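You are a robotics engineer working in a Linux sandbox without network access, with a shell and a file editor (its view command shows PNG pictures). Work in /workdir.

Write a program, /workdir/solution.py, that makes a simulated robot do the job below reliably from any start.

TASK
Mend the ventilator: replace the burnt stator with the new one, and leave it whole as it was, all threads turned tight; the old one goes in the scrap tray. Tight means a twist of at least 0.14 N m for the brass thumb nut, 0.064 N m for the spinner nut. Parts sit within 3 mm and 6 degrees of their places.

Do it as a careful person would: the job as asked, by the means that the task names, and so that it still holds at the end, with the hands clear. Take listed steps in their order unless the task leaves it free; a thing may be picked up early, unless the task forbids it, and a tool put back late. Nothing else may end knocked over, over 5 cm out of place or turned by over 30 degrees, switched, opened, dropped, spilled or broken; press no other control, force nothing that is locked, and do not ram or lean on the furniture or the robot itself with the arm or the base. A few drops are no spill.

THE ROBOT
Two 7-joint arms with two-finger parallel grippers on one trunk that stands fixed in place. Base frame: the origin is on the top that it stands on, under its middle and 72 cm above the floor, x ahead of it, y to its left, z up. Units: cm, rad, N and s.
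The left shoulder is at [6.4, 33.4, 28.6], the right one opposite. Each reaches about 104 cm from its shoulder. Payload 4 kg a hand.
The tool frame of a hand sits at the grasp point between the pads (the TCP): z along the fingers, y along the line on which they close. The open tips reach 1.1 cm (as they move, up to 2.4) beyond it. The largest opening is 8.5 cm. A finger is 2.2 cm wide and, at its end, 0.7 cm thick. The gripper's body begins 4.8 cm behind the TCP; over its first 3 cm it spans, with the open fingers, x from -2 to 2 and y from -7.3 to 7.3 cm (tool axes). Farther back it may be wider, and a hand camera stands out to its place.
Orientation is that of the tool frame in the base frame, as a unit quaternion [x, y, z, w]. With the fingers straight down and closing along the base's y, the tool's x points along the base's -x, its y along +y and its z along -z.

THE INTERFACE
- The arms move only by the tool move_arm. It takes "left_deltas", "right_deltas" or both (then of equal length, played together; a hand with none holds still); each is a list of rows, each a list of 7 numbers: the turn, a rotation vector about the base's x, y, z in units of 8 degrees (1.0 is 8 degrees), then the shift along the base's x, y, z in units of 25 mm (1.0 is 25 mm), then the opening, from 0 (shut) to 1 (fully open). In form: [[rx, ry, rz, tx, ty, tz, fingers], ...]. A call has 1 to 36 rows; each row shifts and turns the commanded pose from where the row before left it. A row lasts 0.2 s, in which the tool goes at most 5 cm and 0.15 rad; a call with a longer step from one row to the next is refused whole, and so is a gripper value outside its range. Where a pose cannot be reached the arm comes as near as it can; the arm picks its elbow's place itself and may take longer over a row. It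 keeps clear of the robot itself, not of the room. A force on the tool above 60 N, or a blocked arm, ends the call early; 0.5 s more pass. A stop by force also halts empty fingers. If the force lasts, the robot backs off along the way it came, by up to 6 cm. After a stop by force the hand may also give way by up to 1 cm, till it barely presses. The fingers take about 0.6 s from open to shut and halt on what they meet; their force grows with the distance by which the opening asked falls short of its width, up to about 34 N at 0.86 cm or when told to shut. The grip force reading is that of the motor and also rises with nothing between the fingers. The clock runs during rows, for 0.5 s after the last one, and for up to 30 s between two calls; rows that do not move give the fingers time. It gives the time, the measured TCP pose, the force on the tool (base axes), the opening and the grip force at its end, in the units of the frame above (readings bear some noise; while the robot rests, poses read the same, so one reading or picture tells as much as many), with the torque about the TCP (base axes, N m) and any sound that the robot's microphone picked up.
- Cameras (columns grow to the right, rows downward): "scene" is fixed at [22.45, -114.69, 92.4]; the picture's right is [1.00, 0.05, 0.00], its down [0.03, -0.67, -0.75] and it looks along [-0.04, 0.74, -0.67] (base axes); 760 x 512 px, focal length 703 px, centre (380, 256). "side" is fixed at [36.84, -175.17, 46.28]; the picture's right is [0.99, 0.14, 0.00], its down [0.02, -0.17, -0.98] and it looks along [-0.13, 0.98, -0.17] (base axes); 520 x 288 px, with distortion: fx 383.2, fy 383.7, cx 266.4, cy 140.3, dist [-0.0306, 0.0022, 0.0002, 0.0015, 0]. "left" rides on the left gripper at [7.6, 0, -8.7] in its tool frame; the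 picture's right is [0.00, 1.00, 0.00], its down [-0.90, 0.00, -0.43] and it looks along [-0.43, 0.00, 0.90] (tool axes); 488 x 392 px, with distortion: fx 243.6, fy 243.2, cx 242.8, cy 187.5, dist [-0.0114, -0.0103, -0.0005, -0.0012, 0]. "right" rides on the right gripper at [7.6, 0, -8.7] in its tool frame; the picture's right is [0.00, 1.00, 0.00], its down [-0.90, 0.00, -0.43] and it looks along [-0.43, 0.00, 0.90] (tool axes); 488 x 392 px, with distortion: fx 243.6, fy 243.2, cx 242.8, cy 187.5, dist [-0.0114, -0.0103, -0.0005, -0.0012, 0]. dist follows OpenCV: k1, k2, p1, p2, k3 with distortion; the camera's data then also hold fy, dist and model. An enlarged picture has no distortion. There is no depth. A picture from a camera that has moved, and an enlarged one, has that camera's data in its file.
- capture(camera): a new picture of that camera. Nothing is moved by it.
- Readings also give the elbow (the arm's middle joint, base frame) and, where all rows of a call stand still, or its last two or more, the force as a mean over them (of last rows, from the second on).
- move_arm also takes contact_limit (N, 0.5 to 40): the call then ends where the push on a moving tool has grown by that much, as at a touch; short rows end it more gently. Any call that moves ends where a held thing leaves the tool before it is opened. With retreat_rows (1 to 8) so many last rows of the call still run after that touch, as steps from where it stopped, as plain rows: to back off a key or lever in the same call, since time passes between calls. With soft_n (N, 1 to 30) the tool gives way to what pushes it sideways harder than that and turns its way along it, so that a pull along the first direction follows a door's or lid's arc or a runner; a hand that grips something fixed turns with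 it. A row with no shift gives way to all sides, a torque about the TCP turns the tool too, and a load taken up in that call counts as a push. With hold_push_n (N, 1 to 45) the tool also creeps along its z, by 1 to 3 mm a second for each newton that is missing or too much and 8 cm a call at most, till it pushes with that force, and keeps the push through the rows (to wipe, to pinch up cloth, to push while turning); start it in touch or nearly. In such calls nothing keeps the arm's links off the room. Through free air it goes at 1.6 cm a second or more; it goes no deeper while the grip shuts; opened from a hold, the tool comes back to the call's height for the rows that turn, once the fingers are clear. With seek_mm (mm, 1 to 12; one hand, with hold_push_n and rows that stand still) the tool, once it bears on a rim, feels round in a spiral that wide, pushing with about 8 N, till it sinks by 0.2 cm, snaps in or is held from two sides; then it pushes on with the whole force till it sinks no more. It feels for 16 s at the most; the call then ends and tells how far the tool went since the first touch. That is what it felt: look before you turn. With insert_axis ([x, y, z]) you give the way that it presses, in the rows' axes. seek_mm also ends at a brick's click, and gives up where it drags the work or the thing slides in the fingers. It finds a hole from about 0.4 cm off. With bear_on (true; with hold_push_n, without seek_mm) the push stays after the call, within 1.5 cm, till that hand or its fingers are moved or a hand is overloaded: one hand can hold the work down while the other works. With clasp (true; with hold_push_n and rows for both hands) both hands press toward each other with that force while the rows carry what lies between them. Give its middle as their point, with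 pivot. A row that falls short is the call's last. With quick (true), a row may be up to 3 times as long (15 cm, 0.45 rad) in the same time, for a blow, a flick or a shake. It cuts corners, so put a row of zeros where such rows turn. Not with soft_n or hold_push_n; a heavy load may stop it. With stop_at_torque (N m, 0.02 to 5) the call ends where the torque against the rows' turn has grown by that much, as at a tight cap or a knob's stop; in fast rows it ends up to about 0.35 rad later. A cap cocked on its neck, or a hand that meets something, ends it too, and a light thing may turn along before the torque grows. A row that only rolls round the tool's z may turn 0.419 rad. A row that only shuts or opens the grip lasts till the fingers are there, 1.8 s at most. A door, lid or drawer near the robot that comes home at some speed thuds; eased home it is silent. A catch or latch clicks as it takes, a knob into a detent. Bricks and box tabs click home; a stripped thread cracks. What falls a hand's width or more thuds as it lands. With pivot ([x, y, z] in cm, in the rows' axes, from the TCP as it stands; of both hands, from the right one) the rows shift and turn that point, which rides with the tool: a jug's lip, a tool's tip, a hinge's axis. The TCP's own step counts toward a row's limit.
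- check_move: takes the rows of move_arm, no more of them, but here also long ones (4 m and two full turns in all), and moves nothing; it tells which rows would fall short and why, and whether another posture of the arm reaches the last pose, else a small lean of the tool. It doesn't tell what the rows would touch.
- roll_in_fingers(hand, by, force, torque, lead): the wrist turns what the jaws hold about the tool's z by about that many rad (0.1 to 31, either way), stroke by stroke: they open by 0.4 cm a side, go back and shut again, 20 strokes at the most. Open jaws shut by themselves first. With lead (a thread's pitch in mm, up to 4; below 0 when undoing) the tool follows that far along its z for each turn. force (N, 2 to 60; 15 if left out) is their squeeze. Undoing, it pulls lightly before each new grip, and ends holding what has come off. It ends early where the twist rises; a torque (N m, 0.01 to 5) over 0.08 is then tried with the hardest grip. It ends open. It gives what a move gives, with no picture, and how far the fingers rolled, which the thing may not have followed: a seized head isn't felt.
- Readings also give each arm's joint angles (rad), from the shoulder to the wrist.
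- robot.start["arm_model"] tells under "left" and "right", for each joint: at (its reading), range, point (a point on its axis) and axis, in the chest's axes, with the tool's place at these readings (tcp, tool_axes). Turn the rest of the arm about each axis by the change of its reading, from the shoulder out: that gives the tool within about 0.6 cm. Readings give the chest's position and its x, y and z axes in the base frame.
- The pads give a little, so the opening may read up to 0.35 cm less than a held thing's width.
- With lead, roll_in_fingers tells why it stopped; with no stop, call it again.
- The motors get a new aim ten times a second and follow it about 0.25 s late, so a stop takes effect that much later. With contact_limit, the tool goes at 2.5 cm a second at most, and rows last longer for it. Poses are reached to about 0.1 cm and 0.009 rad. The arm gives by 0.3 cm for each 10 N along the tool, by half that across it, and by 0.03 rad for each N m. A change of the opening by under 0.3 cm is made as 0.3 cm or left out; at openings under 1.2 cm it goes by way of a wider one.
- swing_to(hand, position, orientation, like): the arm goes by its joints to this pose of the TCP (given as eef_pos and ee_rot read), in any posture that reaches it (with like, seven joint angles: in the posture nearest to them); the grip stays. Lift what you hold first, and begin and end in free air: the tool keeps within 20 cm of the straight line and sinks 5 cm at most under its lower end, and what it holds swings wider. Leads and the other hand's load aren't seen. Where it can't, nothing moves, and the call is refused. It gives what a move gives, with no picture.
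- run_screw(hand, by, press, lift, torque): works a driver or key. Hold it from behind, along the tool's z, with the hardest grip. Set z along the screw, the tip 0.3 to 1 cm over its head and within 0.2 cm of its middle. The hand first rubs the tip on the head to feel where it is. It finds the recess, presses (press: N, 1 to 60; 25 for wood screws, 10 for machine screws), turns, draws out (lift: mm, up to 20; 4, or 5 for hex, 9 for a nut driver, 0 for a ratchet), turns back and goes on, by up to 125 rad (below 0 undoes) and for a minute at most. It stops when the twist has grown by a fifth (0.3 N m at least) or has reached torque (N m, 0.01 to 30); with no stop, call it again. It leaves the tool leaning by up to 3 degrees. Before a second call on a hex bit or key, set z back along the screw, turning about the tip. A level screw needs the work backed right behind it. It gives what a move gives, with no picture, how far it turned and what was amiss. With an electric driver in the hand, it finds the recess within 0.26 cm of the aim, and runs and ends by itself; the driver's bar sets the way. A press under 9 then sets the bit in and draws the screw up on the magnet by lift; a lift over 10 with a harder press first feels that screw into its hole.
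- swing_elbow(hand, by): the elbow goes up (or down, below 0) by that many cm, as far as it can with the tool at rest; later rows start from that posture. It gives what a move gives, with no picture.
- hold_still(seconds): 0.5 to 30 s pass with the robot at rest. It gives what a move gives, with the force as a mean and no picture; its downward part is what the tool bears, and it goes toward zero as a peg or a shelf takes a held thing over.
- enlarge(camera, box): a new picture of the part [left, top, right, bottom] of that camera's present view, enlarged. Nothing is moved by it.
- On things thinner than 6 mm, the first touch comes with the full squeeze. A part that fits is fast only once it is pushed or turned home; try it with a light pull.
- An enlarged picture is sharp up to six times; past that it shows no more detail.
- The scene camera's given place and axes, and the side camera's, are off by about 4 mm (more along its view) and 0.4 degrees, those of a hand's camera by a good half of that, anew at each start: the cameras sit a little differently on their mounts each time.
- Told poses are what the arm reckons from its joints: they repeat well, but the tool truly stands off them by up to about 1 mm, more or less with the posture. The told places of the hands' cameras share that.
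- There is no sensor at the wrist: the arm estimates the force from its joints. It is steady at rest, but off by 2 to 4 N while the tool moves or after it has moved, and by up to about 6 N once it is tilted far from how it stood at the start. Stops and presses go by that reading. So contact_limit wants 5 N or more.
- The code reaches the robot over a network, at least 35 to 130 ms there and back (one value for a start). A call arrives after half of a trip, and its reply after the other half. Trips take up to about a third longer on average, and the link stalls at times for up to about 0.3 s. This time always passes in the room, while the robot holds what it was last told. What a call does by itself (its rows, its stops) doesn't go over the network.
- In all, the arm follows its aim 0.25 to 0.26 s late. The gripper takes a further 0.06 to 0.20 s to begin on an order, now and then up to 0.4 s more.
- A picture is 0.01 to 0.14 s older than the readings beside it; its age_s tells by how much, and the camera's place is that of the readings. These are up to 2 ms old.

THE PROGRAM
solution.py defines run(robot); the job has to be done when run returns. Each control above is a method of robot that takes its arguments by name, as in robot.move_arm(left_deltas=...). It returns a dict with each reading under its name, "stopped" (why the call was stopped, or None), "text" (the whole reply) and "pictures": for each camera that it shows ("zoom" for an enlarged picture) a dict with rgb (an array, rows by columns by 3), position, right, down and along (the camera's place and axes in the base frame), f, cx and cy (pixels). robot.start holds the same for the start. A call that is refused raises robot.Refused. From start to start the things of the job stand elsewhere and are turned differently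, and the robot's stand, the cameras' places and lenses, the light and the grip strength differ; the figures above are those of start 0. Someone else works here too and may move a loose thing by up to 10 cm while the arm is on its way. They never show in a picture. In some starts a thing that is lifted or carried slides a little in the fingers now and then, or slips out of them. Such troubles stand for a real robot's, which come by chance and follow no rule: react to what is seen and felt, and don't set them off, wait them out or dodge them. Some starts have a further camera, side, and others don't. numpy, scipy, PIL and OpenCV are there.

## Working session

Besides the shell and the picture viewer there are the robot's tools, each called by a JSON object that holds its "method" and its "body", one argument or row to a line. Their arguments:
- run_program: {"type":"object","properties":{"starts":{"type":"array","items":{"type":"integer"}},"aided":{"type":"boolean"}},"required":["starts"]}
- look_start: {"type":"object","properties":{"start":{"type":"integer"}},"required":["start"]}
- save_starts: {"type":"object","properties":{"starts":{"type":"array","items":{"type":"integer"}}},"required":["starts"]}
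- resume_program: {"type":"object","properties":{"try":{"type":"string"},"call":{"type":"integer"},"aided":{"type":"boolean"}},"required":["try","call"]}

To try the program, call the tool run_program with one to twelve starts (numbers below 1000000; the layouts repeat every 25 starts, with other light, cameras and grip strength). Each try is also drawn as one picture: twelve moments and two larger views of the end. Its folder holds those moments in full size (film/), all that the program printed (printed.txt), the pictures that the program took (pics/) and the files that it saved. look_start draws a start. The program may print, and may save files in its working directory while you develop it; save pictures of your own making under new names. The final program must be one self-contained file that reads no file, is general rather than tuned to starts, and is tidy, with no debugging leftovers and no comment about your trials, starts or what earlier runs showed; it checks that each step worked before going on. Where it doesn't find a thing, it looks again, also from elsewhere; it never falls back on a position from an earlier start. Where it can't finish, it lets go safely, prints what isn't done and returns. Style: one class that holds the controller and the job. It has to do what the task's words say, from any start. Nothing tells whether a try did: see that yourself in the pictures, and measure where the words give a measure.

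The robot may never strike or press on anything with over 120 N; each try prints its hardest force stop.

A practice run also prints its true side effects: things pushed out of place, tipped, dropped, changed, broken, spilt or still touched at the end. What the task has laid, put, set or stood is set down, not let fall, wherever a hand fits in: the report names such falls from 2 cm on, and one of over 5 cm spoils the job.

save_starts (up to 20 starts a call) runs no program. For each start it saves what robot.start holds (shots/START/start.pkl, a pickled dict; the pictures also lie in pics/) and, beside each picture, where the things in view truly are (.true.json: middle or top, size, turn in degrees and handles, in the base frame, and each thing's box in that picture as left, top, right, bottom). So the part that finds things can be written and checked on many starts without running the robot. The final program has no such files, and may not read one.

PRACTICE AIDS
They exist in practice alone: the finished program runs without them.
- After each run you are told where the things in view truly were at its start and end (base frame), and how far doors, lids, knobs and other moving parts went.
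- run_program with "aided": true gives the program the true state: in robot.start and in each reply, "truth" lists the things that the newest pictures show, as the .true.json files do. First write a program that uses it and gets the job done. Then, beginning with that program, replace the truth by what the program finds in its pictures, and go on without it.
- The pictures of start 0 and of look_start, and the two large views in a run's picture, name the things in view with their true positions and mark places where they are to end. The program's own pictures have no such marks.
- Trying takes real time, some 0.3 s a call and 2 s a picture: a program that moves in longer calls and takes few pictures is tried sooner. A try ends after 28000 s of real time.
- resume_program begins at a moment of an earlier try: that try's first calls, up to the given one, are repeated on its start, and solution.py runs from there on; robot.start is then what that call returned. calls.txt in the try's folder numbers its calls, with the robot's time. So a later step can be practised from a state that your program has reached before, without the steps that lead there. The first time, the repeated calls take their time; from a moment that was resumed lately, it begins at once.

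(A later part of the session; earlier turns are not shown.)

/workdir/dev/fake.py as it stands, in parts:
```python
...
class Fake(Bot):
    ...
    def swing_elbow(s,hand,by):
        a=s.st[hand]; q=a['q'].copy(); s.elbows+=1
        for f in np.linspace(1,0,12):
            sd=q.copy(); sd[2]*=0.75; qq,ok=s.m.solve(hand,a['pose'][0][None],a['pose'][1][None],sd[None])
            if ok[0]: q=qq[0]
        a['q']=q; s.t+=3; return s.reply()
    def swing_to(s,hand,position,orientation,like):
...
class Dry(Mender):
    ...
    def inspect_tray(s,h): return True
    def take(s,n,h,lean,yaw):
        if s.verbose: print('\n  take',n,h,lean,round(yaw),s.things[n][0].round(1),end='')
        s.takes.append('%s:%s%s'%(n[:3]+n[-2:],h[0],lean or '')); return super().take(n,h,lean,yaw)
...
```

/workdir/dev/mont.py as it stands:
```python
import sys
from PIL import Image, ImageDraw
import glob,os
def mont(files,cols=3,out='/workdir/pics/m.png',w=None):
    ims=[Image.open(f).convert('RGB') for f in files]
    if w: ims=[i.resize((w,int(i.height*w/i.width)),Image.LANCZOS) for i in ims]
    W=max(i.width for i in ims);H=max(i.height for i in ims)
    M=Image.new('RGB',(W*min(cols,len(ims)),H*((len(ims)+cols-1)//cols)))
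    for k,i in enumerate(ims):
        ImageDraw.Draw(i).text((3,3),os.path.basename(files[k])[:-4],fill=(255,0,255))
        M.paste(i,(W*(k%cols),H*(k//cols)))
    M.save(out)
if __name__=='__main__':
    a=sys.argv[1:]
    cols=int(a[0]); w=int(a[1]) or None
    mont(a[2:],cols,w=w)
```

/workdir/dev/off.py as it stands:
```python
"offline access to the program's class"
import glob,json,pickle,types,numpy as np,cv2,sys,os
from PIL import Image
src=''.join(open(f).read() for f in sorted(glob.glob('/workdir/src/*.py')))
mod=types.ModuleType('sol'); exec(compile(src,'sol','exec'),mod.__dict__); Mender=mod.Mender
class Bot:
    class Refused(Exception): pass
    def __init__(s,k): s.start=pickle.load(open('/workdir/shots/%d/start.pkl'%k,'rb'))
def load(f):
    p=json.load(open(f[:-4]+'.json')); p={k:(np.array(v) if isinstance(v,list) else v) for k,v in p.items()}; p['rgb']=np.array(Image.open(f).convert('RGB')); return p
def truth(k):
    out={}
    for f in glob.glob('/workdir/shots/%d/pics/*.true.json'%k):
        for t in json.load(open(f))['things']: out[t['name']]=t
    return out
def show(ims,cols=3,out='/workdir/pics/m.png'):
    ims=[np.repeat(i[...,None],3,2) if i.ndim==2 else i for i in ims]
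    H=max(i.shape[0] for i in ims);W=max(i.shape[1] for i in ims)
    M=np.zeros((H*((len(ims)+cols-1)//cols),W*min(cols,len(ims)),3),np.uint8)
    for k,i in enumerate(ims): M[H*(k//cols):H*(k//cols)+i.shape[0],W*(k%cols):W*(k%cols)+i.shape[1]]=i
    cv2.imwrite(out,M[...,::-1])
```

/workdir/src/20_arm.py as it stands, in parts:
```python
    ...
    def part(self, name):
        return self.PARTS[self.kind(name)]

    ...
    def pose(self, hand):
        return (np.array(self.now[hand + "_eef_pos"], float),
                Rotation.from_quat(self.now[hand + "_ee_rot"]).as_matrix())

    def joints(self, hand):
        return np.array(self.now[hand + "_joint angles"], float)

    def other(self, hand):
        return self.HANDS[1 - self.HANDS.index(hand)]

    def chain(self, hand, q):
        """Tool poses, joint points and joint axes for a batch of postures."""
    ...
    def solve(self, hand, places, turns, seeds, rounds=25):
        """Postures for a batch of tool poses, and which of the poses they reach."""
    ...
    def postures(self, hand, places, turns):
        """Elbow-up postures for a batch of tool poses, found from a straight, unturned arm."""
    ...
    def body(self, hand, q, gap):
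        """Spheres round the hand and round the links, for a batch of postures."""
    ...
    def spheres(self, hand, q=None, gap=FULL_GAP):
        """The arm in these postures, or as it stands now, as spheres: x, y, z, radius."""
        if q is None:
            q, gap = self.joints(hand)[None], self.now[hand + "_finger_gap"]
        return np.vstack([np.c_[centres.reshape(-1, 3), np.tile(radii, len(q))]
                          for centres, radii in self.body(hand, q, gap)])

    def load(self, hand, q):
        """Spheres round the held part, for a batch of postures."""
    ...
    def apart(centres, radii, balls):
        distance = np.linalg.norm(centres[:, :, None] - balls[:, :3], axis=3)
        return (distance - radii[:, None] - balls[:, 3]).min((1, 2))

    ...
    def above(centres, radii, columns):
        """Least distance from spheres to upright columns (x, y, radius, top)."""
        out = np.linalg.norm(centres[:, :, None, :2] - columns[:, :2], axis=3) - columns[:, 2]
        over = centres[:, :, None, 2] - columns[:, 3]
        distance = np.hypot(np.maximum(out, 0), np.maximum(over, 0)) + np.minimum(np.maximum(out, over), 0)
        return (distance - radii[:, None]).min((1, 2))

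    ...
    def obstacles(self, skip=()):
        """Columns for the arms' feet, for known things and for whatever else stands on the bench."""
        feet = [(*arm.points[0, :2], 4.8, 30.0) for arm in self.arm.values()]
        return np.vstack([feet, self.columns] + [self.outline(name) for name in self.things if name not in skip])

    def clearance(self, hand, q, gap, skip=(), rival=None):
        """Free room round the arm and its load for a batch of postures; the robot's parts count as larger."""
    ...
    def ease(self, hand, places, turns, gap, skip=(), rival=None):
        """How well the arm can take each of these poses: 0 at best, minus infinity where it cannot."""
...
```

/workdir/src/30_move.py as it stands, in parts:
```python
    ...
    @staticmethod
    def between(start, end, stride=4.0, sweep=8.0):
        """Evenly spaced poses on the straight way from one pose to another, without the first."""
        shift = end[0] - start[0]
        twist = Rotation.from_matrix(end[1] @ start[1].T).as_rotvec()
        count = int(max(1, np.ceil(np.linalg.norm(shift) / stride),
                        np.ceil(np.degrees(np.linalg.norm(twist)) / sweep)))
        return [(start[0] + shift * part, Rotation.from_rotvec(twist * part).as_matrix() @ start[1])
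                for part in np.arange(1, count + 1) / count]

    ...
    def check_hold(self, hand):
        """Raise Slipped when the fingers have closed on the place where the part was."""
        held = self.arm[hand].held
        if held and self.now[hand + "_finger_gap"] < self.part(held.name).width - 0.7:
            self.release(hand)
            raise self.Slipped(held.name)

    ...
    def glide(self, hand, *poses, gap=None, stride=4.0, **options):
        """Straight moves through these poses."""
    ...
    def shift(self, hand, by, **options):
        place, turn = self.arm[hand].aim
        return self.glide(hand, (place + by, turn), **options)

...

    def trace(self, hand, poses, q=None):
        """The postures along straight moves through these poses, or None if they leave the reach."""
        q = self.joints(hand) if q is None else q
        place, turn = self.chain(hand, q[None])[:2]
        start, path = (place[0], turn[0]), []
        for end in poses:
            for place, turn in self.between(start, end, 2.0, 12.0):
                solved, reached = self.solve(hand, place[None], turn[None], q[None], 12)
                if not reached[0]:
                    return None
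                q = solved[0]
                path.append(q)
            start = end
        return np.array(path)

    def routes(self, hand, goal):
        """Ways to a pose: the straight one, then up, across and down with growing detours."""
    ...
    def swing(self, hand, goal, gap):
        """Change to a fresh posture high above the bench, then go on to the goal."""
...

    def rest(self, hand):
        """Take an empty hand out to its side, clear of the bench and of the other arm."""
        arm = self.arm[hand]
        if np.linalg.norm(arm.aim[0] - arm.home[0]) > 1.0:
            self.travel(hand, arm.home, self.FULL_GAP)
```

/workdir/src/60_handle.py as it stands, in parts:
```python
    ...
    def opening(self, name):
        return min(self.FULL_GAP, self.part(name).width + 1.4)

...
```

```bash
cd /workdir && cat > /tmp/p.py <<'E'
s=open('/workdir/dev/fake.py').read()
s=s.replace("    def take(s,n","""    def swing(s,h,goal,gap):
        if s.verbose:
            w=s.now[h+'_finger_gap'] if s.arm[h].held else gap
            print('\\n  SWING',h,s.arm[h].aim[0].round(1),round(s.yaw(s.arm[h].aim)),'->',goal[0].round(1),round(s.yaw(goal)),s.joints(h).round(2),s.postures(h,goal[0][None],goal[1][None])[0].round(2))
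            for r in list(s.routes(h,goal))[:12]:
                p=s.trace(h,r); c=None if p is None else s.clearance(h,np.vstack([s.joints(h),p]),w)
                print('     ',None if p is None else (c[0].round(1),c.min().round(1),int(c.argmin()),len(c),c[-1].round(1)),end='')
        return super().swing(h,goal,gap)
    def take(s,n""",1)
open('/workdir/dev/fake.py','w').write(s)
E
python3 /tmp/p.py; OMP_NUM_THREADS=1 python3 dev/fake.py -v 0 2>&1 | sed 's/np.float64//g' | head -30
```

```text
Traceback (most recent call last):
  File "/workdir/dev/fake.py", line 88, in <module>
    try: m.mend(); res='ok'
         ~~~~~~^^
  File "sol", line 1103, in mend
  File "sol", line 1030, in park
  File "sol", line 1016, in attempts
  File "sol", line 1028, in step
  File "sol", line 842, in put_aside
  File "sol", line 823, in set_down
  File "sol", line 413, in travel
  File "/workdir/dev/fake.py", line 79, in swing
    return super().swing(h,goal,gap)
           ~~~~~~~~~~~~~^^^^^^^^^^^^
  File "sol", line 426, in swing
RuntimeError: the left arm has no clear way
0 [19.2, -25.0] [6.7, -45.2, 2.2]
  SWING right [ 30. -60.  34.] -228 -> [ 28.4 -43.   12.7] 0 [ 1.43 -0.97  1.04  1.64  0.88  1.95 -1.07] [[-0.24  0.46  0.05  2.06  0.11  1.04 -2.93]]
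      None      None      None      None      None      None      None      None      None      None      None      None  calib views right 7;
  SWING left [30. 60. 34.] -132 -> [ 21.5 -38.7  12.7] -260 [-0.67  0.12  0.21  1.63 -0.02  1.4   0.04] [[ 1.35  0.88 -0.    1.17 -0.03  0.65  0.07]]
      ((21.7), (-0.9), 44, 53, (3.0))      None      ((21.7), (-0.2), 50, 62, (2.9))      None      ((21.7), (-0.2), 52, 66, (2.9))      None      ((21.7), (-0.2), 51, 63, (2.9))      None      None      None      None      None  calib views left 11;
  take spinner left 0 0 [ 19.2 -25.   14. ]
  take impeller left 0 0 [ 19.2 -25.   10.4]
  take collar left 0 330 [ 19.2 -25.    8.8]
  take first nut left 0 -45 [ 22.1 -27.9   8. ]
  take second nut left 0 -45 [ 16.3 -22.1   8. ]
  take shell left 0 45 [ 19.2 -25.    5.2]
  SWING left [ 19.2 -25.   20.1] -135 -> [ -0.  -22.    9.4] -195 [ 1.41  0.76  0.15  1.07 -0.11  1.32 -2.06] [[ 1.68  0.78  0.01  1.41 -0.01  0.95 -1.41]]
      ((1.4), (-1.6), 8, 13, (-1.1))      ((1.4), (-3.1), 7, 17, (-1.1))      ((1.4), (-2.0), 10, 22, (-1.1))      ((1.4), (-2.7), 8, 18, (-1.1))      ((1.4), (-1.9), 25, 28, (-1.1))      ((1.4), (-1.9), 27, 30, (-1.1))      ((1.4), (-2.0), 23, 26, (-1.1))      ((1.4), (-1.9), 33, 36, (-1.1))      ((1.4), (-1.9), 38, 41, (-1.1))      ((1.4), (-1.9), 40, 43, (-1.1)) -> FAIL RuntimeError('the left arm has no clear way') t 501 calls 162 swings 2 elbows 20 cpu 4 takes 6 
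```

```bash
cd /workdir && cat > /tmp/p.py <<'E'
s=open('/workdir/dev/fake.py').read()
s=s.replace("""        return super().swing(h,goal,gap)""","""            q=s.postures(h,goal[0][None],goal[1][None])[0]; (c,r),(l,t)=s.body(h,q,w); rb=np.vstack([s.MAST,s.spheres(s.other(h))]); co=s.obstacles()
            print('\\n    goal: cols',s.above(c,r,co),'robot',s.apart(c,r,rb),'links',s.apart(l,t,rb),'mast',s.apart(l,t,s.MAST),'other q',s.joints(s.other(h)).round(2))
            if s.arm[h].held: print('     load',s.above(*s.load(h,q),co),s.apart(*s.load(h,q),rb))
        return super().swing(h,goal,gap)""",1)
open('/workdir/dev/fake.py','w').write(s)
E
python3 /tmp/p.py; OMP_NUM_THREADS=1 python3 dev/fake.py -v 0 2>/dev/null | sed 's/np.float64//g' | grep -A1 goal; grep -h "joint" runs/015_start0/printed.txt | head; head -c 1500 runs/015_start0/printed.txt
```

```text
    goal: cols [5.73300645] robot [39.31150409] links [26.83845906] mast [26.83845906] other q [-0.67  0.12  0.21  1.63 -0.02  1.4   0.04]
  calib views right 7;
--
    goal: cols [2.95291982] robot [4.07222855] links [4.28429075] mast [15.44858284] other q [-0.77  0.12  0.09  1.62 -0.01  1.4   0.02]
  calib views left 11;
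--
    goal: cols [-0.32483395] robot [-0.3591371] links [3.41373629] mast [6.80392736] other q [-0.77  0.12  0.09  1.62 -0.01  1.4   0.02]
     load [2.88681862] [12.22660296]
{'stopped': None, 'text': 'right hand would fall short: row 1 (row 1: joint 4 at its end (1 is at the shoulder); short by 12.3 cm and 0.0 rad; no clear posture reaches the last pose from here)', 'right hand would fall short': 'row 1 (row 1: joint 4 at its end (1 is at the shoulder); short by 12.3 cm and 0.0 rad; no clear posture reaches the last pose from here)', 'truth': [{'name': 'rear motor shell', 'centre': [19.2, -25.0, 5.0], 'size': [7.4, 7.4, 7.6], 'yaw': 90.0, 'tilt': 0, 'foot_top_z': [1.2, 8.8]}, {'name': 'new stator', 'centre': [6.7, -45.2, 2.2], 'size': [7.4, 7.4, 4.3], 'yaw': 171.0, 'tilt': 0, 'foot_top_z': [0.0, 4.3]}, {'name': 'front motor shell', 'centre': [19.2, -25.0, 7.0], 'size': [7.4, 7.4, 3.6], 'yaw': 90.0, 'tilt': 0, 'foot_top_z': [5.2, 8.8]}, {'name': 'fan impeller', 'centre': [19.6, -24.5, 12.1], 'size': [17.9, 18.0, 3.4], 'yaw': 90.0, 'tilt': 0, 'foot_top_z': [10.4, 13.8]}, {'name': 'dust collar', 'centre': [19.2, -25.0, 9.5], 'size': [2.1, 2.1, 1.4], 'yaw': 90.0, 'tilt': 0, 'foot_top_z': [8.8, 10.2]}, {'name': 'brass thumb nut', 'centre': [22.1, -27.9, 8.3], 'size': [2.2, 2.2, 1.8], 'yaw': 90.0, 'tilt': 0, 'foot_top_z': [7.4, 9.2]}, {'name': 'brass thumb nut', 'centre': [16.3, -22.1, 8.3], 'size': [2.2, 2.2, 1.8], 'yaw': 90.0, 'tilt': 0, 'foot_top_z': [7.4, 9.2]}, {'name': 'spinner nut', 'centre': [19.2, -25.0, 15.0], 'size': [3.2, 3.2, 2.3], 'yaw': 90.0, 'tilt': 0, 'foot_top_z': [13.8, 16.1]}, {'name': 'burnt stator', 'centre': [19.2, -25.0, 4.3], 'size': [7.4, 7.4, 4.3], 'yaw': 90.0, 'tilt': 0, 'foot_top_z': [2.2, 6.5]}, {'name': 'scrap tray', 'top': [20.7, 4.0, 0.4], 'size':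 [12.4, 12.4], 'yaw': -90.0}], 'pictures': {}}
start 05:25:43
every row is in reach
{'stopped': None, 'text': 'right hand would fall short: row 1 (row 1: joint 4 at its end (1 is at the shoulder); short by 12.3 cm and 0.0 rad; no clear posture reaches the last pose from here)', 'right hand would fall short': 'row 1 (row 1: joint 4 at its end (1 is at the shoulder); short by 12.3 cm and 0.0 rad; no clear posture reaches the last pose from here)', 'truth': [{'name': 'rear motor shell', 'centre': [19.2, -25.0, 5.0], 'size': [7.4, 7.4, 7.6], 'yaw': 90.0, 'tilt': 0, 'foot_top_z': [1.2, 8.8]}, {'name': 'new stator', 'centre': [6.7, -45.2, 2.2], 'size': [7.4, 7.4, 4.3], 'yaw': 171.0, 'tilt': 0, 'foot_top_z': [0.0, 4.3]}, {'name': 'front motor shell', 'centre': [19.2, -25.0, 7.0], 'size': [7.4, 7.4, 3.6], 'yaw': 90.0, 'tilt': 0, 'foot_top_z': [5.2, 8.8]}, {'name': 'fan impeller', 'centre': [19.6, -24.5, 12.1], 'size': [17.9, 18.0, 3.4], 'yaw': 90.0, 'tilt': 0, 'foot_top_z': [10.4, 13.8]}, {'name': 'dust collar', 'centre': [19.2, -25.0, 9.5], 'size': [2.1, 2.1, 1.4], 'yaw': 90.0, 'tilt': 0, 'foot_top_z': [8.8, 10.2]}, {'name': 'brass thumb nut', 'centre': [22.1, -27.9, 8.3], 'size': [2.2, 2.2, 1.8], 'yaw': 90.0, 'tilt': 0, 'foot_top_z': [7.4, 9.2]}, {'name': 'brass thumb nut', 'centre': [16.3, -22.1, 8.3], 'size': [2.2, 2.2, 1.8], 'yaw': 90.0, 'tilt': 0, 'foot_top_z': [7.4, 9.2]}, {'name': 'spinner nut', 'centre': [19.2, -25.0, 15.0], 'size': [3.2, 3.2, 2.3], 'yaw': 90.0, 'tilt': 0, 'foot_top_z': [13.8, 16.1]}, {'name': 'burnt sta
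```

```bash
cd /workdir && cat > dev/sub.py <<'E'
def sub(f,a,b,n=1):
    f=f if '/' in f else __import__('glob').glob('/workdir/src/%s*.py'%f)[0]
    s=open(f).read(); assert s.count(a)>=1,(f,a)
    assert n==0 or s.count(a)==n,('count',s.count(a),a)
    open(f,'w').write(s.replace(a,b))
E
cd dev && python3 - <<'E'
from sub import sub
sub('20','''    def other(self, hand):''','''    def hand_yaw(self, hand):
        return self.yaw(self.arm[hand].aim) + 180.0

    def other(self, hand):''')
sub('60','twist=self.yaw(arm.aim) - self.yaw(thing))','twist=self.hand_yaw(hand) - self.yaw(thing))')
sub('60','arm.held.lean, self.yaw(arm.aim))','arm.held.lean, self.hand_yaw(hand))')
sub('60','''        usable = np.isfinite(ease)
        backed = self.ease(hand, *self.backed((pose[0][usable], pose[1][usable])), self.opening(name), skip)
        ease[usable] = np.minimum(ease[usable], backed)
''','''        lift = self.CLEAR - self.part(name).seat if at_motor else 4.5
        for others in (self.backed(pose)[0], pose[0] + lift * self.UP):
            usable = np.isfinite(ease)
            ease[usable] = np.minimum(ease[usable], self.ease(hand, others[usable], pose[1][usable], self.opening(name), skip))
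''')
E
cd ..; (OMP_NUM_THREADS=1 python3 dev/fake.py $(seq 0 12) > /tmp/a.txt 2>&1 & OMP_NUM_THREADS=1 python3 dev/fake.py $(seq 13 24) > /tmp/b.txt 2>&1; wait); cat /tmp/a.txt /tmp/b.txt | sed 's/  calib views//g' | cut -c1-260
```

```text
0 [19.2, -25.0] [6.7, -45.2, 2.2] right 7; left 11; -> FAIL RuntimeError('the left arm has no clear way') t 465 calls 159 swings 2 elbows 17 cpu 3 takes 6 
1 [14.2, -10.0] [5.0, -21.4, 2.2] right 7; left 11; -> FAIL RuntimeError('the left arm has no clear way') t 437 calls 146 swings 3 elbows 15 cpu 3 takes 5 
2 [19.2, -15.0] [17.6, -30.2, 2.2] right 7; left 11;   OUT OF REACH right [ 24.3 -26.   17.1]
 -> FAIL RuntimeError('the fingers did not get between the blades') t 171 calls 57 swings 4 elbows 16 cpu 2 takes 0 
3 [19.2, 25.0] [1.8, 12.5, 2.2] left 7; right 11; -> FAIL RuntimeError('the right arm has no clear way') t 139 calls 40 swings 0 elbows 15 cpu 2 takes 0 
4 [14.2, -10.0] [-2.8, -12.8, 2.2] right 6; left 11; -> FAIL RuntimeError('the left arm has no clear way') t 218 calls 71 swings 3 elbows 15 cpu 2 takes 1 
5 [19.2, -25.0] [18.1, -44.1, 2.2] right 5; -> FAIL RuntimeError('the right arm has no clear way') t 112 calls 37 swings 1 elbows 13 cpu 1 takes 0 
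6 [19.2, 25.0] [17.4, 8.5, 2.2] left 5; -> FAIL RuntimeError('the left arm has no clear way') t 92 calls 31 swings 1 elbows 9 cpu 1 takes 0 
7 [14.2, -10.0] [2.8, -21.0, 2.2] right 7; left 11; -> FAIL RuntimeError('the left arm has no clear way') t 437 calls 146 swings 3 elbows 15 cpu 3 takes 5 
8 [14.2, -10.0] [18.9, -30.2, 2.2] right 7; left 9; -> FAIL RuntimeError('the left arm has no clear way') t 356 calls 119 swings 2 elbows 17 cpu 3 takes 4 
9 [9.2, -15.0] [-6.2, -40.8, 2.2] right 7; left 11; -> FAIL RuntimeError('the left arm has no clear way') t 127 calls 41 swings 2 elbows 12 cpu 2 takes 0 
10 [19.2, -15.0] [10.3, -43.9, 2.2] right 5; -> FAIL RuntimeError('the right arm has no clear way') t 103 calls 34 swings 0 elbows 13 cpu 1 takes 0 
11 [19.2, -15.0] [19.1, -34.1, 2.2] right 7; left 9; -> FAIL RuntimeError('the left arm has no clear way') t 468 calls 159 swings 3 elbows 18 cpu 3 takes 6 
12 [19.2, -25.0] [21.3, -54.1, 2.2] right 7; left 9; -> FAIL RuntimeError('the left arm has no clear way') t 458 calls 160 swings 3 elbows 17 cpu 3 takes 6 
13 [19.2, -15.0] [16.9, -41.5, 2.2] right 7; left 11;   OUT OF REACH right [ 24.3 -26.   17.1]
 -> FAIL RuntimeError('the fingers did not get between the blades') t 172 calls 55 swings 3 elbows 17 cpu 2 takes 0 
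14 [19.2, -25.0] [12.4, -45.9, 2.2] right 5; -> FAIL RuntimeError('the right arm has no clear way') t 110 calls 37 swings 1 elbows 13 cpu 1 takes 0 
15 [19.2, -15.0] [18.3, -35.2, 2.2] right 7; left 9; -> FAIL RuntimeError('the left arm has no clear way') t 472 calls 161 swings 2 elbows 17 cpu 4 takes 7 buror:r-60
16 [14.2, -10.0] [22.6, -39.3, 2.2] right 7; left 9; -> FAIL RuntimeError('the left arm has no clear way') t 475 calls 158 swings 2 elbows 18 cpu 4 takes 6 
17 [19.2, -25.0] [23.2, -63.0, 2.2] right 7; left 11; -> FAIL RuntimeError('the left arm has no clear way') t 471 calls 160 swings 1 elbows 20 cpu 3 takes 6 
18 [19.2, -25.0] [25.1, -40.3, 2.2] right 7; left 9; -> FAIL RuntimeError('the left arm has no clear way') t 431 calls 148 swings 3 elbows 15 cpu 3 takes 5 
19 [19.2, 25.0] [0.5, 16.2, 2.2] left 7; right 11; -> FAIL RuntimeError('the right arm has no clear way') t 145 calls 42 swings 0 elbows 17 cpu 2 takes 0 
20 [19.2, -25.0] [22.1, -51.2, 2.2] right 5; -> FAIL RuntimeError('the right arm has no clear way') t 115 calls 38 swings 1 elbows 14 cpu 1 takes 0 
21 [19.2, -15.0] [26.6, -29.2, 2.2] right 6; left 11;   OUT OF REACH right [ 24.3 -26.   17.1]
 -> FAIL RuntimeError('the fingers did not get between the blades') t 172 calls 55 swings 3 elbows 17 cpu 2 takes 0 
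22 [19.2, -25.0] [19.5, -46.5, 2.2] right 5; -> FAIL RuntimeError('the right arm has no clear way') t 111 calls 36 swings 1 elbows 13 cpu 1 takes 0 
23 [14.2, -10.0] [21.7, -28.2, 2.2] right 7; left 9; -> FAIL RuntimeError('the left arm has no clear way') t 355 calls 120 swings 2 elbows 17 cpu 3 takes 4 
24 [19.2, 25.0] [4.3, 10.7, 2.2] left 7; right 11; -> FAIL RuntimeError('the right arm has no clear way') t 139 calls 40 swings 0 elbows 15 cpu 2 takes 0 
```

```bash
cd /workdir && grep -v "^{" runs/015_start0/printed.txt | cut -c1-200 | head -40; head -30 runs/015_start0/calls.txt | cut -c1-200; grep -h "swing\|joint" runs/01[4678]*/printed.txt | cut -c1-160 | head -20
```

```text
start 05:25:43
every row is in reach
right 7.5 4 [16.28, -43.37, 37.33] [-1.571, -0.463, -0.349, 1.936, -0.161, 1.646, 0.194] [5.42, -14.09, 66.21] None []
right 9.0 5 [6.08, -50.41, 37.36] [-1.768, -0.337, -0.112, 1.904, -0.038, 1.578, 0.089] [8.18, -19.21, 68.31] None []
right 12.2 7 [41.14, -46.93, 33.0] [-1.18, 0.328, -1.082, 1.573, 0.288, 1.421, -1.494] [10.2, -45.4, 68.6] None []
left 17.8 9 [22.41, 5.04, 37.38] [1.257, 0.023, 0.227, 1.621, -0.003, 1.501, -1.03] [6.9, 32.1, 70.59] None []
left 20.5 11 [20.37, -24.35, 29.46] [1.424, 0.721, 0.262, 0.852, -0.176, 1.587, -1.751] [10.6, 5.48, 60.11] None []
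left 23.8 13 [20.06, -26.13, 24.41] [1.339, 0.777, 0.007, 0.895, -0.005, 1.468, -0.459] [13.29, 4.39, 58.6] None []
left 30.9 16 [18.29, -26.07, 29.42] [1.374, 0.756, 0.024, 0.777, -0.014, 1.607, 0.913] [12.22, 4.81, 59.21] None []
left 34.0 18 [17.92, -24.49, 24.38] [1.264, 0.731, -0.227, 1.007, 0.154, 1.417, 2.033] [14.98, 6.5, 60.01] None []
left 38.6 20 [17.53, -22.13, 24.99] [1.756, 0.408, 0.429, 1.663, -0.033, 0.693, -0.326] [3.5, 16.3, 67.08] None []
end 05:26:04
1 0.1 s check_move
2 0.1 s check_move
3 7.5 s move_arm
4 7.6 s capture
5 9.0 s move_arm
6 9.1 s capture
7 12.2 s move_arm
8 17.8 s move_arm
9 17.9 s capture
10 20.5 s move_arm
11 20.6 s capture
12 23.8 s move_arm
13 23.8 s capture
14 24.7 s move_arm
15 29.8 s swing_to
16 30.9 s move_arm
17 31.0 s capture
18 34.0 s move_arm
19 34.0 s capture
20 38.6 s move_arm
21 38.7 s capture
swing [ True] [-0.501, 0.628, -0.166, 1.735, -0.316, 1.749, 2.777]
swing [ True] [0.283, 0.752, -0.094, 1.461, -0.29, 1.92, 2.798]
```

```bash
cd /workdir/dev && python3 - <<'E'
from sub import sub
s=open('/workdir/src/30_move.py').read()
a=s.index('    def trace(self'); b=s.index('    def rest(self')
s=s[:a]+'''    def trace(self, hand, q, start, end):
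        """The postures along a straight move that begins in a posture, or None if it leaves the reach."""
        path = [q]
        for place, turn in [start] + self.between(start, end, 2.5):
            (q,), (reached,) = self.solve(hand, place[None], turn[None], q[None], 15)
            if not reached:
                return None
            path.append(q)
        return np.array(path[1:])

    def sweep(self, hand, start, end):
        """The postures on the way from one to another when all joints turn evenly."""
        fine = np.linspace(start, end, 12)
        length = np.linalg.norm(np.diff(self.chain(hand, fine)[0], axis=0), axis=1).sum()
        return np.linspace(start, end, 2 + int(max(length / 2.4, np.abs(end - start).max() / 0.12)))

    def routes(self, hand, goal, end):
        """Ways to a pose and its posture: the direct one, then up, across and down with growing detours."""
        start, q = self.arm[hand].aim, self.joints(hand)
        for rise, out in product((None, 0, 4, 9, 15, 22), (0, 7, 15, 25, -7)):
            level = 0.0 if rise is None else max(start[0][2], goal[0][2]) + rise
            up, down = (self.trace(hand, posture, pose, (np.r_[pose[0][:2], max(pose[0][2], level)], pose[1]))
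                        for posture, pose in ((q, start), (end, goal)))
            if up is None or down is None:
                continue
            middle = (up[-1:] + down[-1:]) / 2
            place, turn = self.chain(hand, middle)[:2]
            place[:, 2] = np.maximum(place[:, 2], level)
            (middle,), (reached,) = self.solve(hand, place + [out, 0, 0], turn, middle)
            if reached:
                path = np.vstack([up, self.sweep(hand, up[-1], middle), self.sweep(hand, middle, down[-1]), down[::-1]])
                yield path[np.r_[True, np.abs(np.diff(path, axis=0)).max(1) > 2e-3]]

    def travel(self, hand, goal, gap=None):
        """Go through free air to a pose, in the posture that suits it."""
        arm = self.arm[hand]
        gap = arm.gap if gap is None else gap
        (end,), (reached,) = self.postures(hand, goal[0][None], goal[1][None])
        for _ in range(3 * reached):
            self.raise_elbow(hand)
            width = self.now[hand + "_finger_gap"] if arm.held else gap
            for path in self.routes(hand, goal, end):
                room = self.clearance(hand, path, width)
                if room.min() > min(1.2, room[0] - 0.2, max(room[-1], 0.0) - 0.2):
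                    break
            else:
                break
            if self.follow(hand, path, goal, gap):
                return
            self.shift(hand, 3.0 * self.UP, stride=1.5)
        raise RuntimeError("the %s arm has no clear way" % hand)

    def follow(self, hand, path, goal, gap):
        """Lead the tool along the poses of these postures, in legs that keep the elbow up."""
        poses = list(zip(*self.chain(hand, path[1:-1])[:2])) + [goal] if len(path) > 2 else [goal]
        if not self.arm[hand].held:
            poses = poses[::-1][::2][::-1]
        for leg in np.array_split(np.arange(len(poses)), min(len(poses), 1 + int(np.ptp(path[:, 0]) / 0.9))):
            if not self.glide(hand, *(poses[index] for index in leg), gap=gap, stride=4.9):
                return False
            self.raise_elbow(hand)
        return True

    def raise_elbow(self, hand):
        """Bring the elbow back up when it has wandered sideways."""
        if abs(self.joints(hand)[2]) > 0.35:
            self.now = self.robot.swing_elbow(hand=hand, by=25.0)
            self.check_hold(hand)

'''+s[b:]
s=s.replace("stride=4.0, sweep=8.0","stride=4.0, sweep=8.4")
open('/workdir/src/30_move.py','w').write(s)
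s=open('fake.py').read()
a=s.index('    def swing(s,h,goal'); b=s.index('    def take(s,n')
s=s[:a]+'''    def travel(s,h,goal,gap=None):
        try: return super().travel(h,goal,gap)
        except RuntimeError:
            if s.verbose:
                w=s.now[h+'_finger_gap'] if s.arm[h].held or gap is None else gap
                q,ok=s.postures(h,goal[0][None],goal[1][None])
                print('\\n  NOWAY',h,s.arm[h].aim[0].round(1),round(s.hand_yaw(h)),'->',goal[0].round(1),round(s.yaw(goal)+180),s.joints(h).round(2),q.round(2),ok)
                for p in list(s.routes(h,goal,q[0]))[:30]:
                    c=s.clearance(h,p,w); print(' (%.1f %.1f %d/%d %.1f)'%(c[0],c.min(),c.argmin(),len(c),c[-1]),end='')
                (c,r),(l,t)=s.body(h,q,w); rb=np.vstack([s.MAST,s.spheres(s.other(h))]); co=s.obstacles()
                print('\\n    goal: cols',s.above(c,r,co),'robot',s.apart(c,r,rb),'links',s.apart(l,t,rb),'mast',s.apart(l,t,s.MAST),'other q',s.joints(s.other(h)).round(2))
                if s.arm[h].held: print('     load',s.above(*s.load(h,q),co),s.apart(*s.load(h,q),rb))
            raise
'''+s[b:]
s=s.replace("""        for f in np.linspace(1,0,12):
            sd=q.copy(); sd[2]*=0.75; qq,ok=s.m.solve(hand,a['pose'][0][None],a['pose'][1][None],sd[None])
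            if ok[0]: q=qq[0]
""","""        def el(q): return s.m.chain(hand,q[None])[2][0,3,2]
        for f in range(80):
            pl,tu,po,ax=s.m.chain(hand,q[None]); J=np.concatenate([np.cross(ax,pl[:,None]-po),30*ax],2)[0]
            nv=np.linalg.svd(J.T)[2][-1]; best=q
            for sg in (1,-1):
                qq,ok=s.m.solve(hand,a['pose'][0][None],a['pose'][1][None],(q+sg*0.05*nv)[None])
                if ok[0] and el(qq[0])>el(best)+0.01: best=qq[0]
            if best is q: break
            q=best
""")
open('fake.py','w').write(s)
E
cd ..; cat > dev/allfake.sh <<'E'
cd /workdir; (OMP_NUM_THREADS=1 python3 dev/fake.py $(seq 0 12) > /tmp/a.txt 2>&1 & OMP_NUM_THREADS=1 python3 dev/fake.py $(seq 13 24) > /tmp/b.txt 2>&1; wait); cat /tmp/a.txt /tmp/b.txt | sed 's/  calib views//g' | cut -c1-230
E
sh dev/allfake.sh
```

```text
0 [19.2, -25.0] [6.7, -45.2, 2.2] right 7; left 11; -> FAIL RuntimeError('the left arm has no clear way') t 565 calls 196 swings 0 elbows 40 cpu 3 takes 6 
1 [14.2, -10.0] [5.0, -21.4, 2.2] right 7; left 11; -> FAIL RuntimeError('handling the burnt stator failed again and again') t 780 calls 302 swings 0 elbows 41 cpu 5 takes 16 buror:r-60 buror:r-60 buror:r-60 buror:r-60 buror:r-60 
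2 [19.2, -15.0] [17.6, -30.2, 2.2] right 7; left 10; -> FAIL RuntimeError('handling the burnt stator failed again and again') t 995 calls 342 swings 0 elbows 59 cpu 8 takes 16 buror:r-60 buror:r-60 buror:r-60 buror:r-60 buror:r-60
3 [19.2, 25.0] [1.8, 12.5, 2.2] left 7; right 11; -> FAIL RuntimeError('the right arm has no clear way') t 351 calls 124 swings 0 elbows 41 cpu 2 takes 3 
4 [14.2, -10.0] [-2.8, -12.8, 2.2] right 7; left 11; -> FAIL RuntimeError('the left arm has no clear way') t 304 calls 107 swings 0 elbows 39 cpu 2 takes 1 
5 [19.2, -25.0] [18.1, -44.1, 2.2] right 6; left 10; -> FAIL RuntimeError('the left arm has no clear way') t 232 calls 80 swings 0 elbows 37 cpu 3 takes 0 
6 [19.2, 25.0] [17.4, 8.5, 2.2] left 6; right 10; -> FAIL RuntimeError('the right arm has no clear way') t 202 calls 69 swings 0 elbows 32 cpu 3 takes 0 
7 [14.2, -10.0] [2.8, -21.0, 2.2] right 7; left 11; -> FAIL RuntimeError('the left arm has no clear way') t 551 calls 190 swings 0 elbows 43 cpu 3 takes 6 
8 [14.2, -10.0] [18.9, -30.2, 2.2] right 7; left 10; -> FAIL RuntimeError('handling the burnt stator failed again and again') t 834 calls 322 swings 0 elbows 52 cpu 5 takes 16 buror:r-60 buror:r-60 buror:r-60 buror:r-60 buror:r-60
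9 [9.2, -15.0] [-6.2, -40.8, 2.2] right 7; left 8; -> FAIL RuntimeError('the left arm has no clear way') t 549 calls 192 swings 0 elbows 42 cpu 4 takes 6 
10 [19.2, -15.0] [10.3, -43.9, 2.2] right 7; left 11; -> FAIL RuntimeError('handling the burnt stator failed again and again') t 965 calls 342 swings 0 elbows 59 cpu 5 takes 16 buror:r-60 buror:r-60 buror:r-60 buror:r-60 buror:r-6
11 [19.2, -15.0] [19.1, -34.1, 2.2] right 7; left 10; -> FAIL RuntimeError('handling the burnt stator failed again and again') t 941 calls 356 swings 0 elbows 51 cpu 5 takes 16 buror:r-60 buror:r-60 buror:r-60 buror:r-60 buror:r-6
12 [19.2, -25.0] [21.3, -54.1, 2.2] right 7; left 10; -> FAIL RuntimeError('the left arm has no clear way') t 210 calls 72 swings 0 elbows 30 cpu 2 takes 0 
13 [19.2, -15.0] [16.9, -41.5, 2.2] right 7; left 10; -> FAIL RuntimeError('handling the burnt stator failed again and again') t 769 calls 304 swings 0 elbows 40 cpu 5 takes 16 buror:r-60 buror:r-60 buror:r-60 buror:r-60 buror:r-6
14 [19.2, -25.0] [12.4, -45.9, 2.2] right 6; left 10; -> FAIL RuntimeError('the left arm has no clear way') t 213 calls 74 swings 0 elbows 32 cpu 3 takes 0 
15 [19.2, -15.0] [18.3, -35.2, 2.2] right 7; left 10; -> FAIL RuntimeError('the left arm has no clear way') t 561 calls 192 swings 0 elbows 34 cpu 4 takes 7 buror:r-60
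16 [14.2, -10.0] [22.6, -39.3, 2.2] right 7; left 10; -> FAIL RuntimeError('the left arm has no clear way') t 593 calls 207 swings 0 elbows 46 cpu 4 takes 6 
17 [19.2, -25.0] [23.2, -63.0, 2.2] right 7; left 11; -> FAIL RuntimeError('the left arm has no clear way') t 547 calls 190 swings 0 elbows 35 cpu 3 takes 6 
18 [19.2, -25.0] [25.1, -40.3, 2.2] right 7; left 10; -> FAIL RuntimeError('the left arm has no clear way') t 229 calls 78 swings 0 elbows 35 cpu 2 takes 0 
19 [19.2, 25.0] [0.5, 16.2, 2.2] left 7; right 11; -> FAIL RuntimeError('the right arm has no clear way') t 435 calls 153 swings 0 elbows 41 cpu 2 takes 4 
20 [19.2, -25.0] [22.1, -51.2, 2.2] right 6; left 10; -> FAIL RuntimeError('the left arm has no clear way') t 244 calls 85 swings 0 elbows 41 cpu 3 takes 0 
21 [19.2, -15.0] [26.6, -29.2, 2.2] right 7; left 10; -> FAIL RuntimeError('the left arm has no clear way') t 586 calls 203 swings 0 elbows 42 cpu 4 takes 7 buror:r-60
22 [19.2, -25.0] [19.5, -46.5, 2.2] right 6; left 10; -> FAIL RuntimeError('the left arm has no clear way') t 229 calls 79 swings 0 elbows 36 cpu 3 takes 0 
23 [14.2, -10.0] [21.7, -28.2, 2.2] right 7; left 10; -> FAIL RuntimeError('handling the burnt stator failed again and again') t 827 calls 320 swings 0 elbows 50 cpu 5 takes 16 buror:r-60 buror:r-60 buror:r-60 buror:r-60 buror:r-6
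24 [19.2, 25.0] [4.3, 10.7, 2.2] left 7; right 11; -> FAIL RuntimeError('the right arm has no clear way') t 276 calls 95 swings 0 elbows 33 cpu 2 takes 1 
```

```bash
cd /workdir; for k in 0 3 4 5; do OMP_NUM_THREADS=1 python3 dev/fake.py -v $k 2>&1 | grep -v "^  File\|^    try\|^   *~" | cut -c1-420 | tail -9; done
```

```text
  take collar left 0 330 [ 19.2 -25.    8.8]
  take first nut left 0 -45 [ 22.1 -27.9   8. ]
  take second nut left 0 -45 [ 16.3 -22.1   8. ]
  take shell left 0 45 [ 19.2 -25.    5.2]
  NOWAY left [ 19.2 -25.   20.1] 45 -> [ -0.  -22.    9.4] 165 [ 1.4   0.76  0.13  1.07 -0.09  1.32 -2.07] [[ 1.68  0.78  0.01  1.41 -0.01  0.95  1.73]] [ True]
 (1.4 -6.3 21/33 1.8) (1.4 -5.9 24/33 1.8) (1.4 -5.5 26/33 1.8) (1.4 -5.6 30/36 1.8) (1.4 -6.4 13/33 1.8) (1.4 -6.6 19/38 1.8) (1.4 -5.9 22/38 1.8) (1.4 -5.4 25/38 1.8) (1.4 -5.6 30/41 1.8) (1.4 -6.6 15/38 1.8) (1.4 -6.6 21/41 1.8) (1.4 -5.9 24/41 1.8) (1.4 -5.1 26/41 1.8) (1.4 -5.0 31/44 1.8) (1.4 -6.5 16/41 1.8) (1.4 -4.9 20/45 1.8) (1.4 -4.6 27/45 1.8) (1.4 -4.4 31/46 1.8) (1.4 -4.6 34/48 1.8) (1.4 -5.4 16/45 1.8)
    goal: cols [2.99888579] robot [2.46191967] links [3.44325332] mast [6.80179398] other q [-0.59  0.12  0.3   1.63 -0.04  1.4   0.05]
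     load [2.95284699] [12.22618096]
 -> FAIL RuntimeError('the left arm has no clear way') t 565 calls 196 swings 0 elbows 40 cpu 3 takes 6 
3 [19.2, 25.0] [1.8, 12.5, 2.2]  calib views left 7;  calib views right 11;
  take spinner right 0 0 [19.2 25.  14. ]
  take impeller right 0 0 [19.2 25.  10.4]
  take collar right 0 30 [19.2 25.   8.8]
  NOWAY right [19.2 25.  17.9] 30 -> [ 6.  21.5  7.2] -30 [ 1.31  0.78 -0.07  1.1   0.05  1.26 -0.85] [[ 1.57  0.8   0.01  1.46 -0.01  0.89 -2.09]] [ True]
 (1.4 -0.2 7/13 0.9) (1.4 -1.1 5/13 0.9) (1.4 -1.2 9/16 0.9) (1.4 -1.4 18/23 0.9) (1.4 -3.1 6/13 0.9) (1.4 -0.8 9/18 0.9) (1.4 -0.2 12/18 0.9) (1.4 -0.2 13/19 0.9) (1.4 -0.2 22/28 0.9) (1.4 -3.8 6/18 0.9) (1.4 -0.6 11/21 0.9) (1.4 -0.4 15/21 0.9) (1.4 -0.4 16/22 0.9) (1.4 -0.4 25/31 0.9) (1.4 -3.5 8/21 0.9) (1.4 -1.0 12/25 0.9) (1.4 -0.4 19/25 0.9) (1.4 -0.4 20/26 0.9) (1.4 -0.4 29/35 0.9) (1.4 -3.7 10/25 0.9) (1.4 -
    goal: cols [0.93887871] robot [1.62699414] links [1.71411908] mast [10.41132358] other q [-0.67  0.12  0.21  1.63 -0.02  1.4   0.04]
     load [5.25172939] [16.23584597]
 -> FAIL RuntimeError('the right arm has no clear way') t 351 calls 124 swings 0 elbows 41 cpu 2 takes 3 
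Traceback (most recent call last):
RuntimeError: the left arm has no clear way
4 [14.2, -10.0] [-2.8, -12.8, 2.2]  calib views right 7;  calib views left 11;
  take spinner left 0 270 [ 14.2 -10.   14. ]
  NOWAY left [ 14.2 -10.   17.8] 270 -> [  3.  -20.5   7.1] 180 [ 1.45  0.44  0.1   1.74 -0.05  0.97  0.24] [[ 1.63  0.78  0.01  1.5  -0.01  0.86  1.52]] [ True]
 (1.4 -2.4 6/13 1.3) (1.4 -3.7 9/15 1.3) (1.4 -3.4 13/19 1.3) (1.4 -2.9 19/25 1.3) (1.4 -0.6 4/14 1.3) (1.4 -0.0 12/18 1.3) (1.4 -0.0 13/19 1.3) (1.4 -0.4 17/24 1.3) (1.4 -0.8 23/30 1.3) (1.4 -0.0 13/19 1.3) (1.4 -0.2 15/21 1.3) (1.4 -0.2 16/22 1.3) (1.4 -0.3 19/27 1.3) (1.4 -0.6 25/33 1.3) (1.4 -0.2 16/22 1.3) (1.4 -0.2 19/25 1.3) (1.4 -0.2 20/26 1.3) (1.4 -0.2 25/31 1.3) (1.4 -0.6 26/37 1.3) (1.4 -0.2 20/26 1.3) (1
    goal: cols [1.338014] robot [3.06899732] links [3.17223438] mast [8.33221451] other q [-0.42  0.12  0.5   1.63 -0.06  1.4   0.08]
     load [4.12056635] [14.09712442]
 -> FAIL RuntimeError('the left arm has no clear way') t 304 calls 107 swings 0 elbows 39 cpu 2 takes 1 
  calib views right 6;
  NOWAY left [  1.5 -19.   14. ] 60 -> [  1.5 -19.   14. ] 200 [ 1.62  0.66 -0.06  1.48  0.04  1.   -2.74] [[ 1.66  0.66  0.01  1.48 -0.    1.    1.14]] [ True]
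 (3.9 -0.6 24/35 2.3) (3.9 -1.3 26/35 2.3) (3.9 -1.7 28/34 2.3) (3.9 -2.1 30/35 2.3) (3.9 1.2 24/35 2.3) (3.9 -0.6 24/35 2.3) (3.9 -1.3 27/35 2.3) (3.9 -1.7 28/34 2.3) (3.9 -2.1 30/35 2.3) (3.9 1.2 24/35 2.3) (3.9 -1.9 23/39 2.3) (3.9 -2.6 26/39 2.3) (3.9 -2.7 28/38 2.3) (3.9 -2.9 31/39 2.3) (3.9 1.0 20/39 2.3) (3.9 -0.9 24/43 2.3) (3.9 -1.8 27/42 2.3) (3.9 -2.0 30/42 2.3) (3.9 -2.2 33/43 2.3) (3.9 0.9 39/42 2.3) (3.
    goal: cols [2.27809689] robot [3.08201553] links [5.51661677] mast [8.02040165] other q [-0.36  0.12  0.56  1.64 -0.07  1.4   0.09]
  calib views left 10;
  NOWAY left [  1.5 -19.   14. ] 100 -> [ 19.2 -25.   27.4] 0 [ 1.66  0.66  0.01  1.48 -0.01  1.    2.89] [[ 1.35  0.73  0.02  0.89 -0.01  1.52 -1.34]] [ True]
 (2.8 -5.3 19/37 2.5) (2.8 -2.9 14/37 2.5) (2.8 -1.2 7/37 2.5) (2.8 -1.3 5/38 2.5) (2.8 -5.9 22/37 2.5) (2.8 -4.9 26/43 2.5) (2.8 -2.3 20/43 2.5) (2.8 -1.2 13/43 2.5) (2.8 -1.5 11/44 2.5) (2.8 -6.1 30/43 2.5) (2.8 -5.5 28/46 2.5) (2.8 -2.5 23/46 2.5) (2.8 -1.0 14/46 2.5) (2.8 -1.5 12/47 2.5) (2.8 -6.7 31/46 2.5) (2.8 -4.7 30/50 2.5) (2.8 -2.2 26/50 2.5) (2.8 -0.7 16/50 2.5) (2.8 -5.3 34/50 2.5)
    goal: cols [7.16527049] robot [3.43362349] links [3.23441663] mast [16.78885136] other q [-0.36  0.12  0.56  1.64 -0.07  1.4   0.09]
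 -> FAIL RuntimeError('the left arm has no clear way') t 232 calls 80 swings 0 elbows 37 cpu 4 takes 0 
```

```bash
cd /workdir; python3 dev/mont.py 4 480 $(for k in 0 1 2 3 5 6 8 9 12 17 19 24; do echo shots/$k/pics/000_scene.png; done) 2>&1 || ls shots/0/pics; python3 - <<'E'
import pickle
for k in range(25):
    s=pickle.load(open('/workdir/shots/%d/start.pkl'%k,'rb')); print(k,s['left_eef_pos'],s['right_eef_pos'],s['pictures']['scene']['position'],list(s['pictures']))
E
```

```text
0 [45.93, -2.45, 38.45] [49.93, -33.49, 24.43] [  22.45 -114.69   92.4 ] ['scene', 'right', 'left', 'side']
1 [54.3, 1.98, 34.92] [42.48, -46.1, 33.72] [ 28.98 -76.25  81.8 ] ['scene', 'right', 'left', 'side']
2 [54.25, -3.97, 28.92] [40.44, -49.67, 31.77] [ 34.45 -95.62  49.43] ['scene', 'right', 'left', 'side']
3 [37.17, 50.52, 39.22] [37.48, 3.01, 37.47] [ 66.03 -74.3   42.01] ['scene', 'right', 'left', 'side']
4 [54.28, 1.59, 32.18] [44.33, -41.51, 39.59] [ 16.21 -95.74  43.27] ['scene', 'right', 'left', 'side']
5 [45.92, -1.76, 41.36] [49.85, -33.47, 24.39] [ 52.62 -94.9   44.12] ['scene', 'right', 'left', 'side']
6 [38.66, 53.15, 39.89] [45.88, 3.2, 36.89] [ 37.98 -51.6   42.29] ['scene', 'right', 'left', 'side']
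7 [45.84, -3.56, 39.83] [40.7, -47.7, 37.25] [ 41.86 -92.52  54.49] ['scene', 'right', 'left', 'side']
8 [45.84, -3.7, 41.3] [39.69, -48.57, 37.94] [70.66 53.53 56.21] ['scene', 'right', 'left', 'side']
9 [45.75, -4.83, 41.21] [35.13, -51.3, 38.33] [59.97 60.72 37.23] ['scene', 'right', 'left', 'side']
10 [45.44, -6.98, 36.76] [41.39, -47.12, 34.47] [  38.07 -108.49   99.44] ['scene', 'right', 'left', 'side']
11 [54.16, -4.28, 32.9] [35.37, -46.81, 36.62] [  10.34 -114.33   90.08] ['scene', 'right', 'left', 'side']
12 [54.32, -1.2, 28.84] [49.88, -33.55, 28.78] [  31.74 -129.88   81.78] ['scene', 'right', 'left', 'side']
13 [45.82, -3.7, 40.24] [34.62, -48.03, 35.99] [53.99 62.91 40.87] ['scene', 'right', 'left', 'side']
14 [54.26, -2.69, 34.07] [49.87, -33.53, 34.06] [ 28.92 -90.88  65.62] ['scene', 'right', 'left', 'side']
15 [45.25, -8.23, 28.84] [43.39, -56.67, 36.5] [75.89 49.62 48.64] ['scene', 'right', 'left', 'side']
16 [45.97, 0.41, 36.17] [39.06, -47.81, 34.36] [72.07 56.69 37.82] ['scene', 'right', 'left', 'side']
17 [54.34, -1.29, 28.84] [49.9, -33.52, 28.82] [  58.07 -105.14   49.9 ] ['scene', 'right', 'left', 'side']
18 [45.98, -0.75, 41.01] [49.84, -33.59, 24.41] [  19.94 -119.1    95.97] ['scene', 'right', 'left', 'side']
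19 [39.07, 42.99, 33.46] [37.21, 5.63, 31.01] [ 68.21 -73.77  56.59] ['scene', 'right', 'left', 'side']
20 [45.88, -3.01, 37.78] [37.33, -33.54, 37.77] [ 14.83 -90.29  73.46] ['scene', 'right', 'left', 'side']
21 [45.35, -7.64, 34.82] [38.19, -44.8, 34.15] [60.82 59.73 36.63] ['scene', 'right', 'left', 'side']
22 [45.83, -2.96, 39.66] [49.87, -33.56, 24.38] [  32.96 -102.18   35.86] ['scene', 'right', 'left', 'side']
23 [45.83, 3.58, 40.64] [47.3, -51.41, 35.32] [ 25.21 -92.69  76.51] ['scene', 'right', 'left', 'side']
24 [46.43, 51.44, 34.43] [46.03, 0.19, 36.76] [ 41.89 112.01  47.18] ['scene', 'right', 'left', 'side']
```

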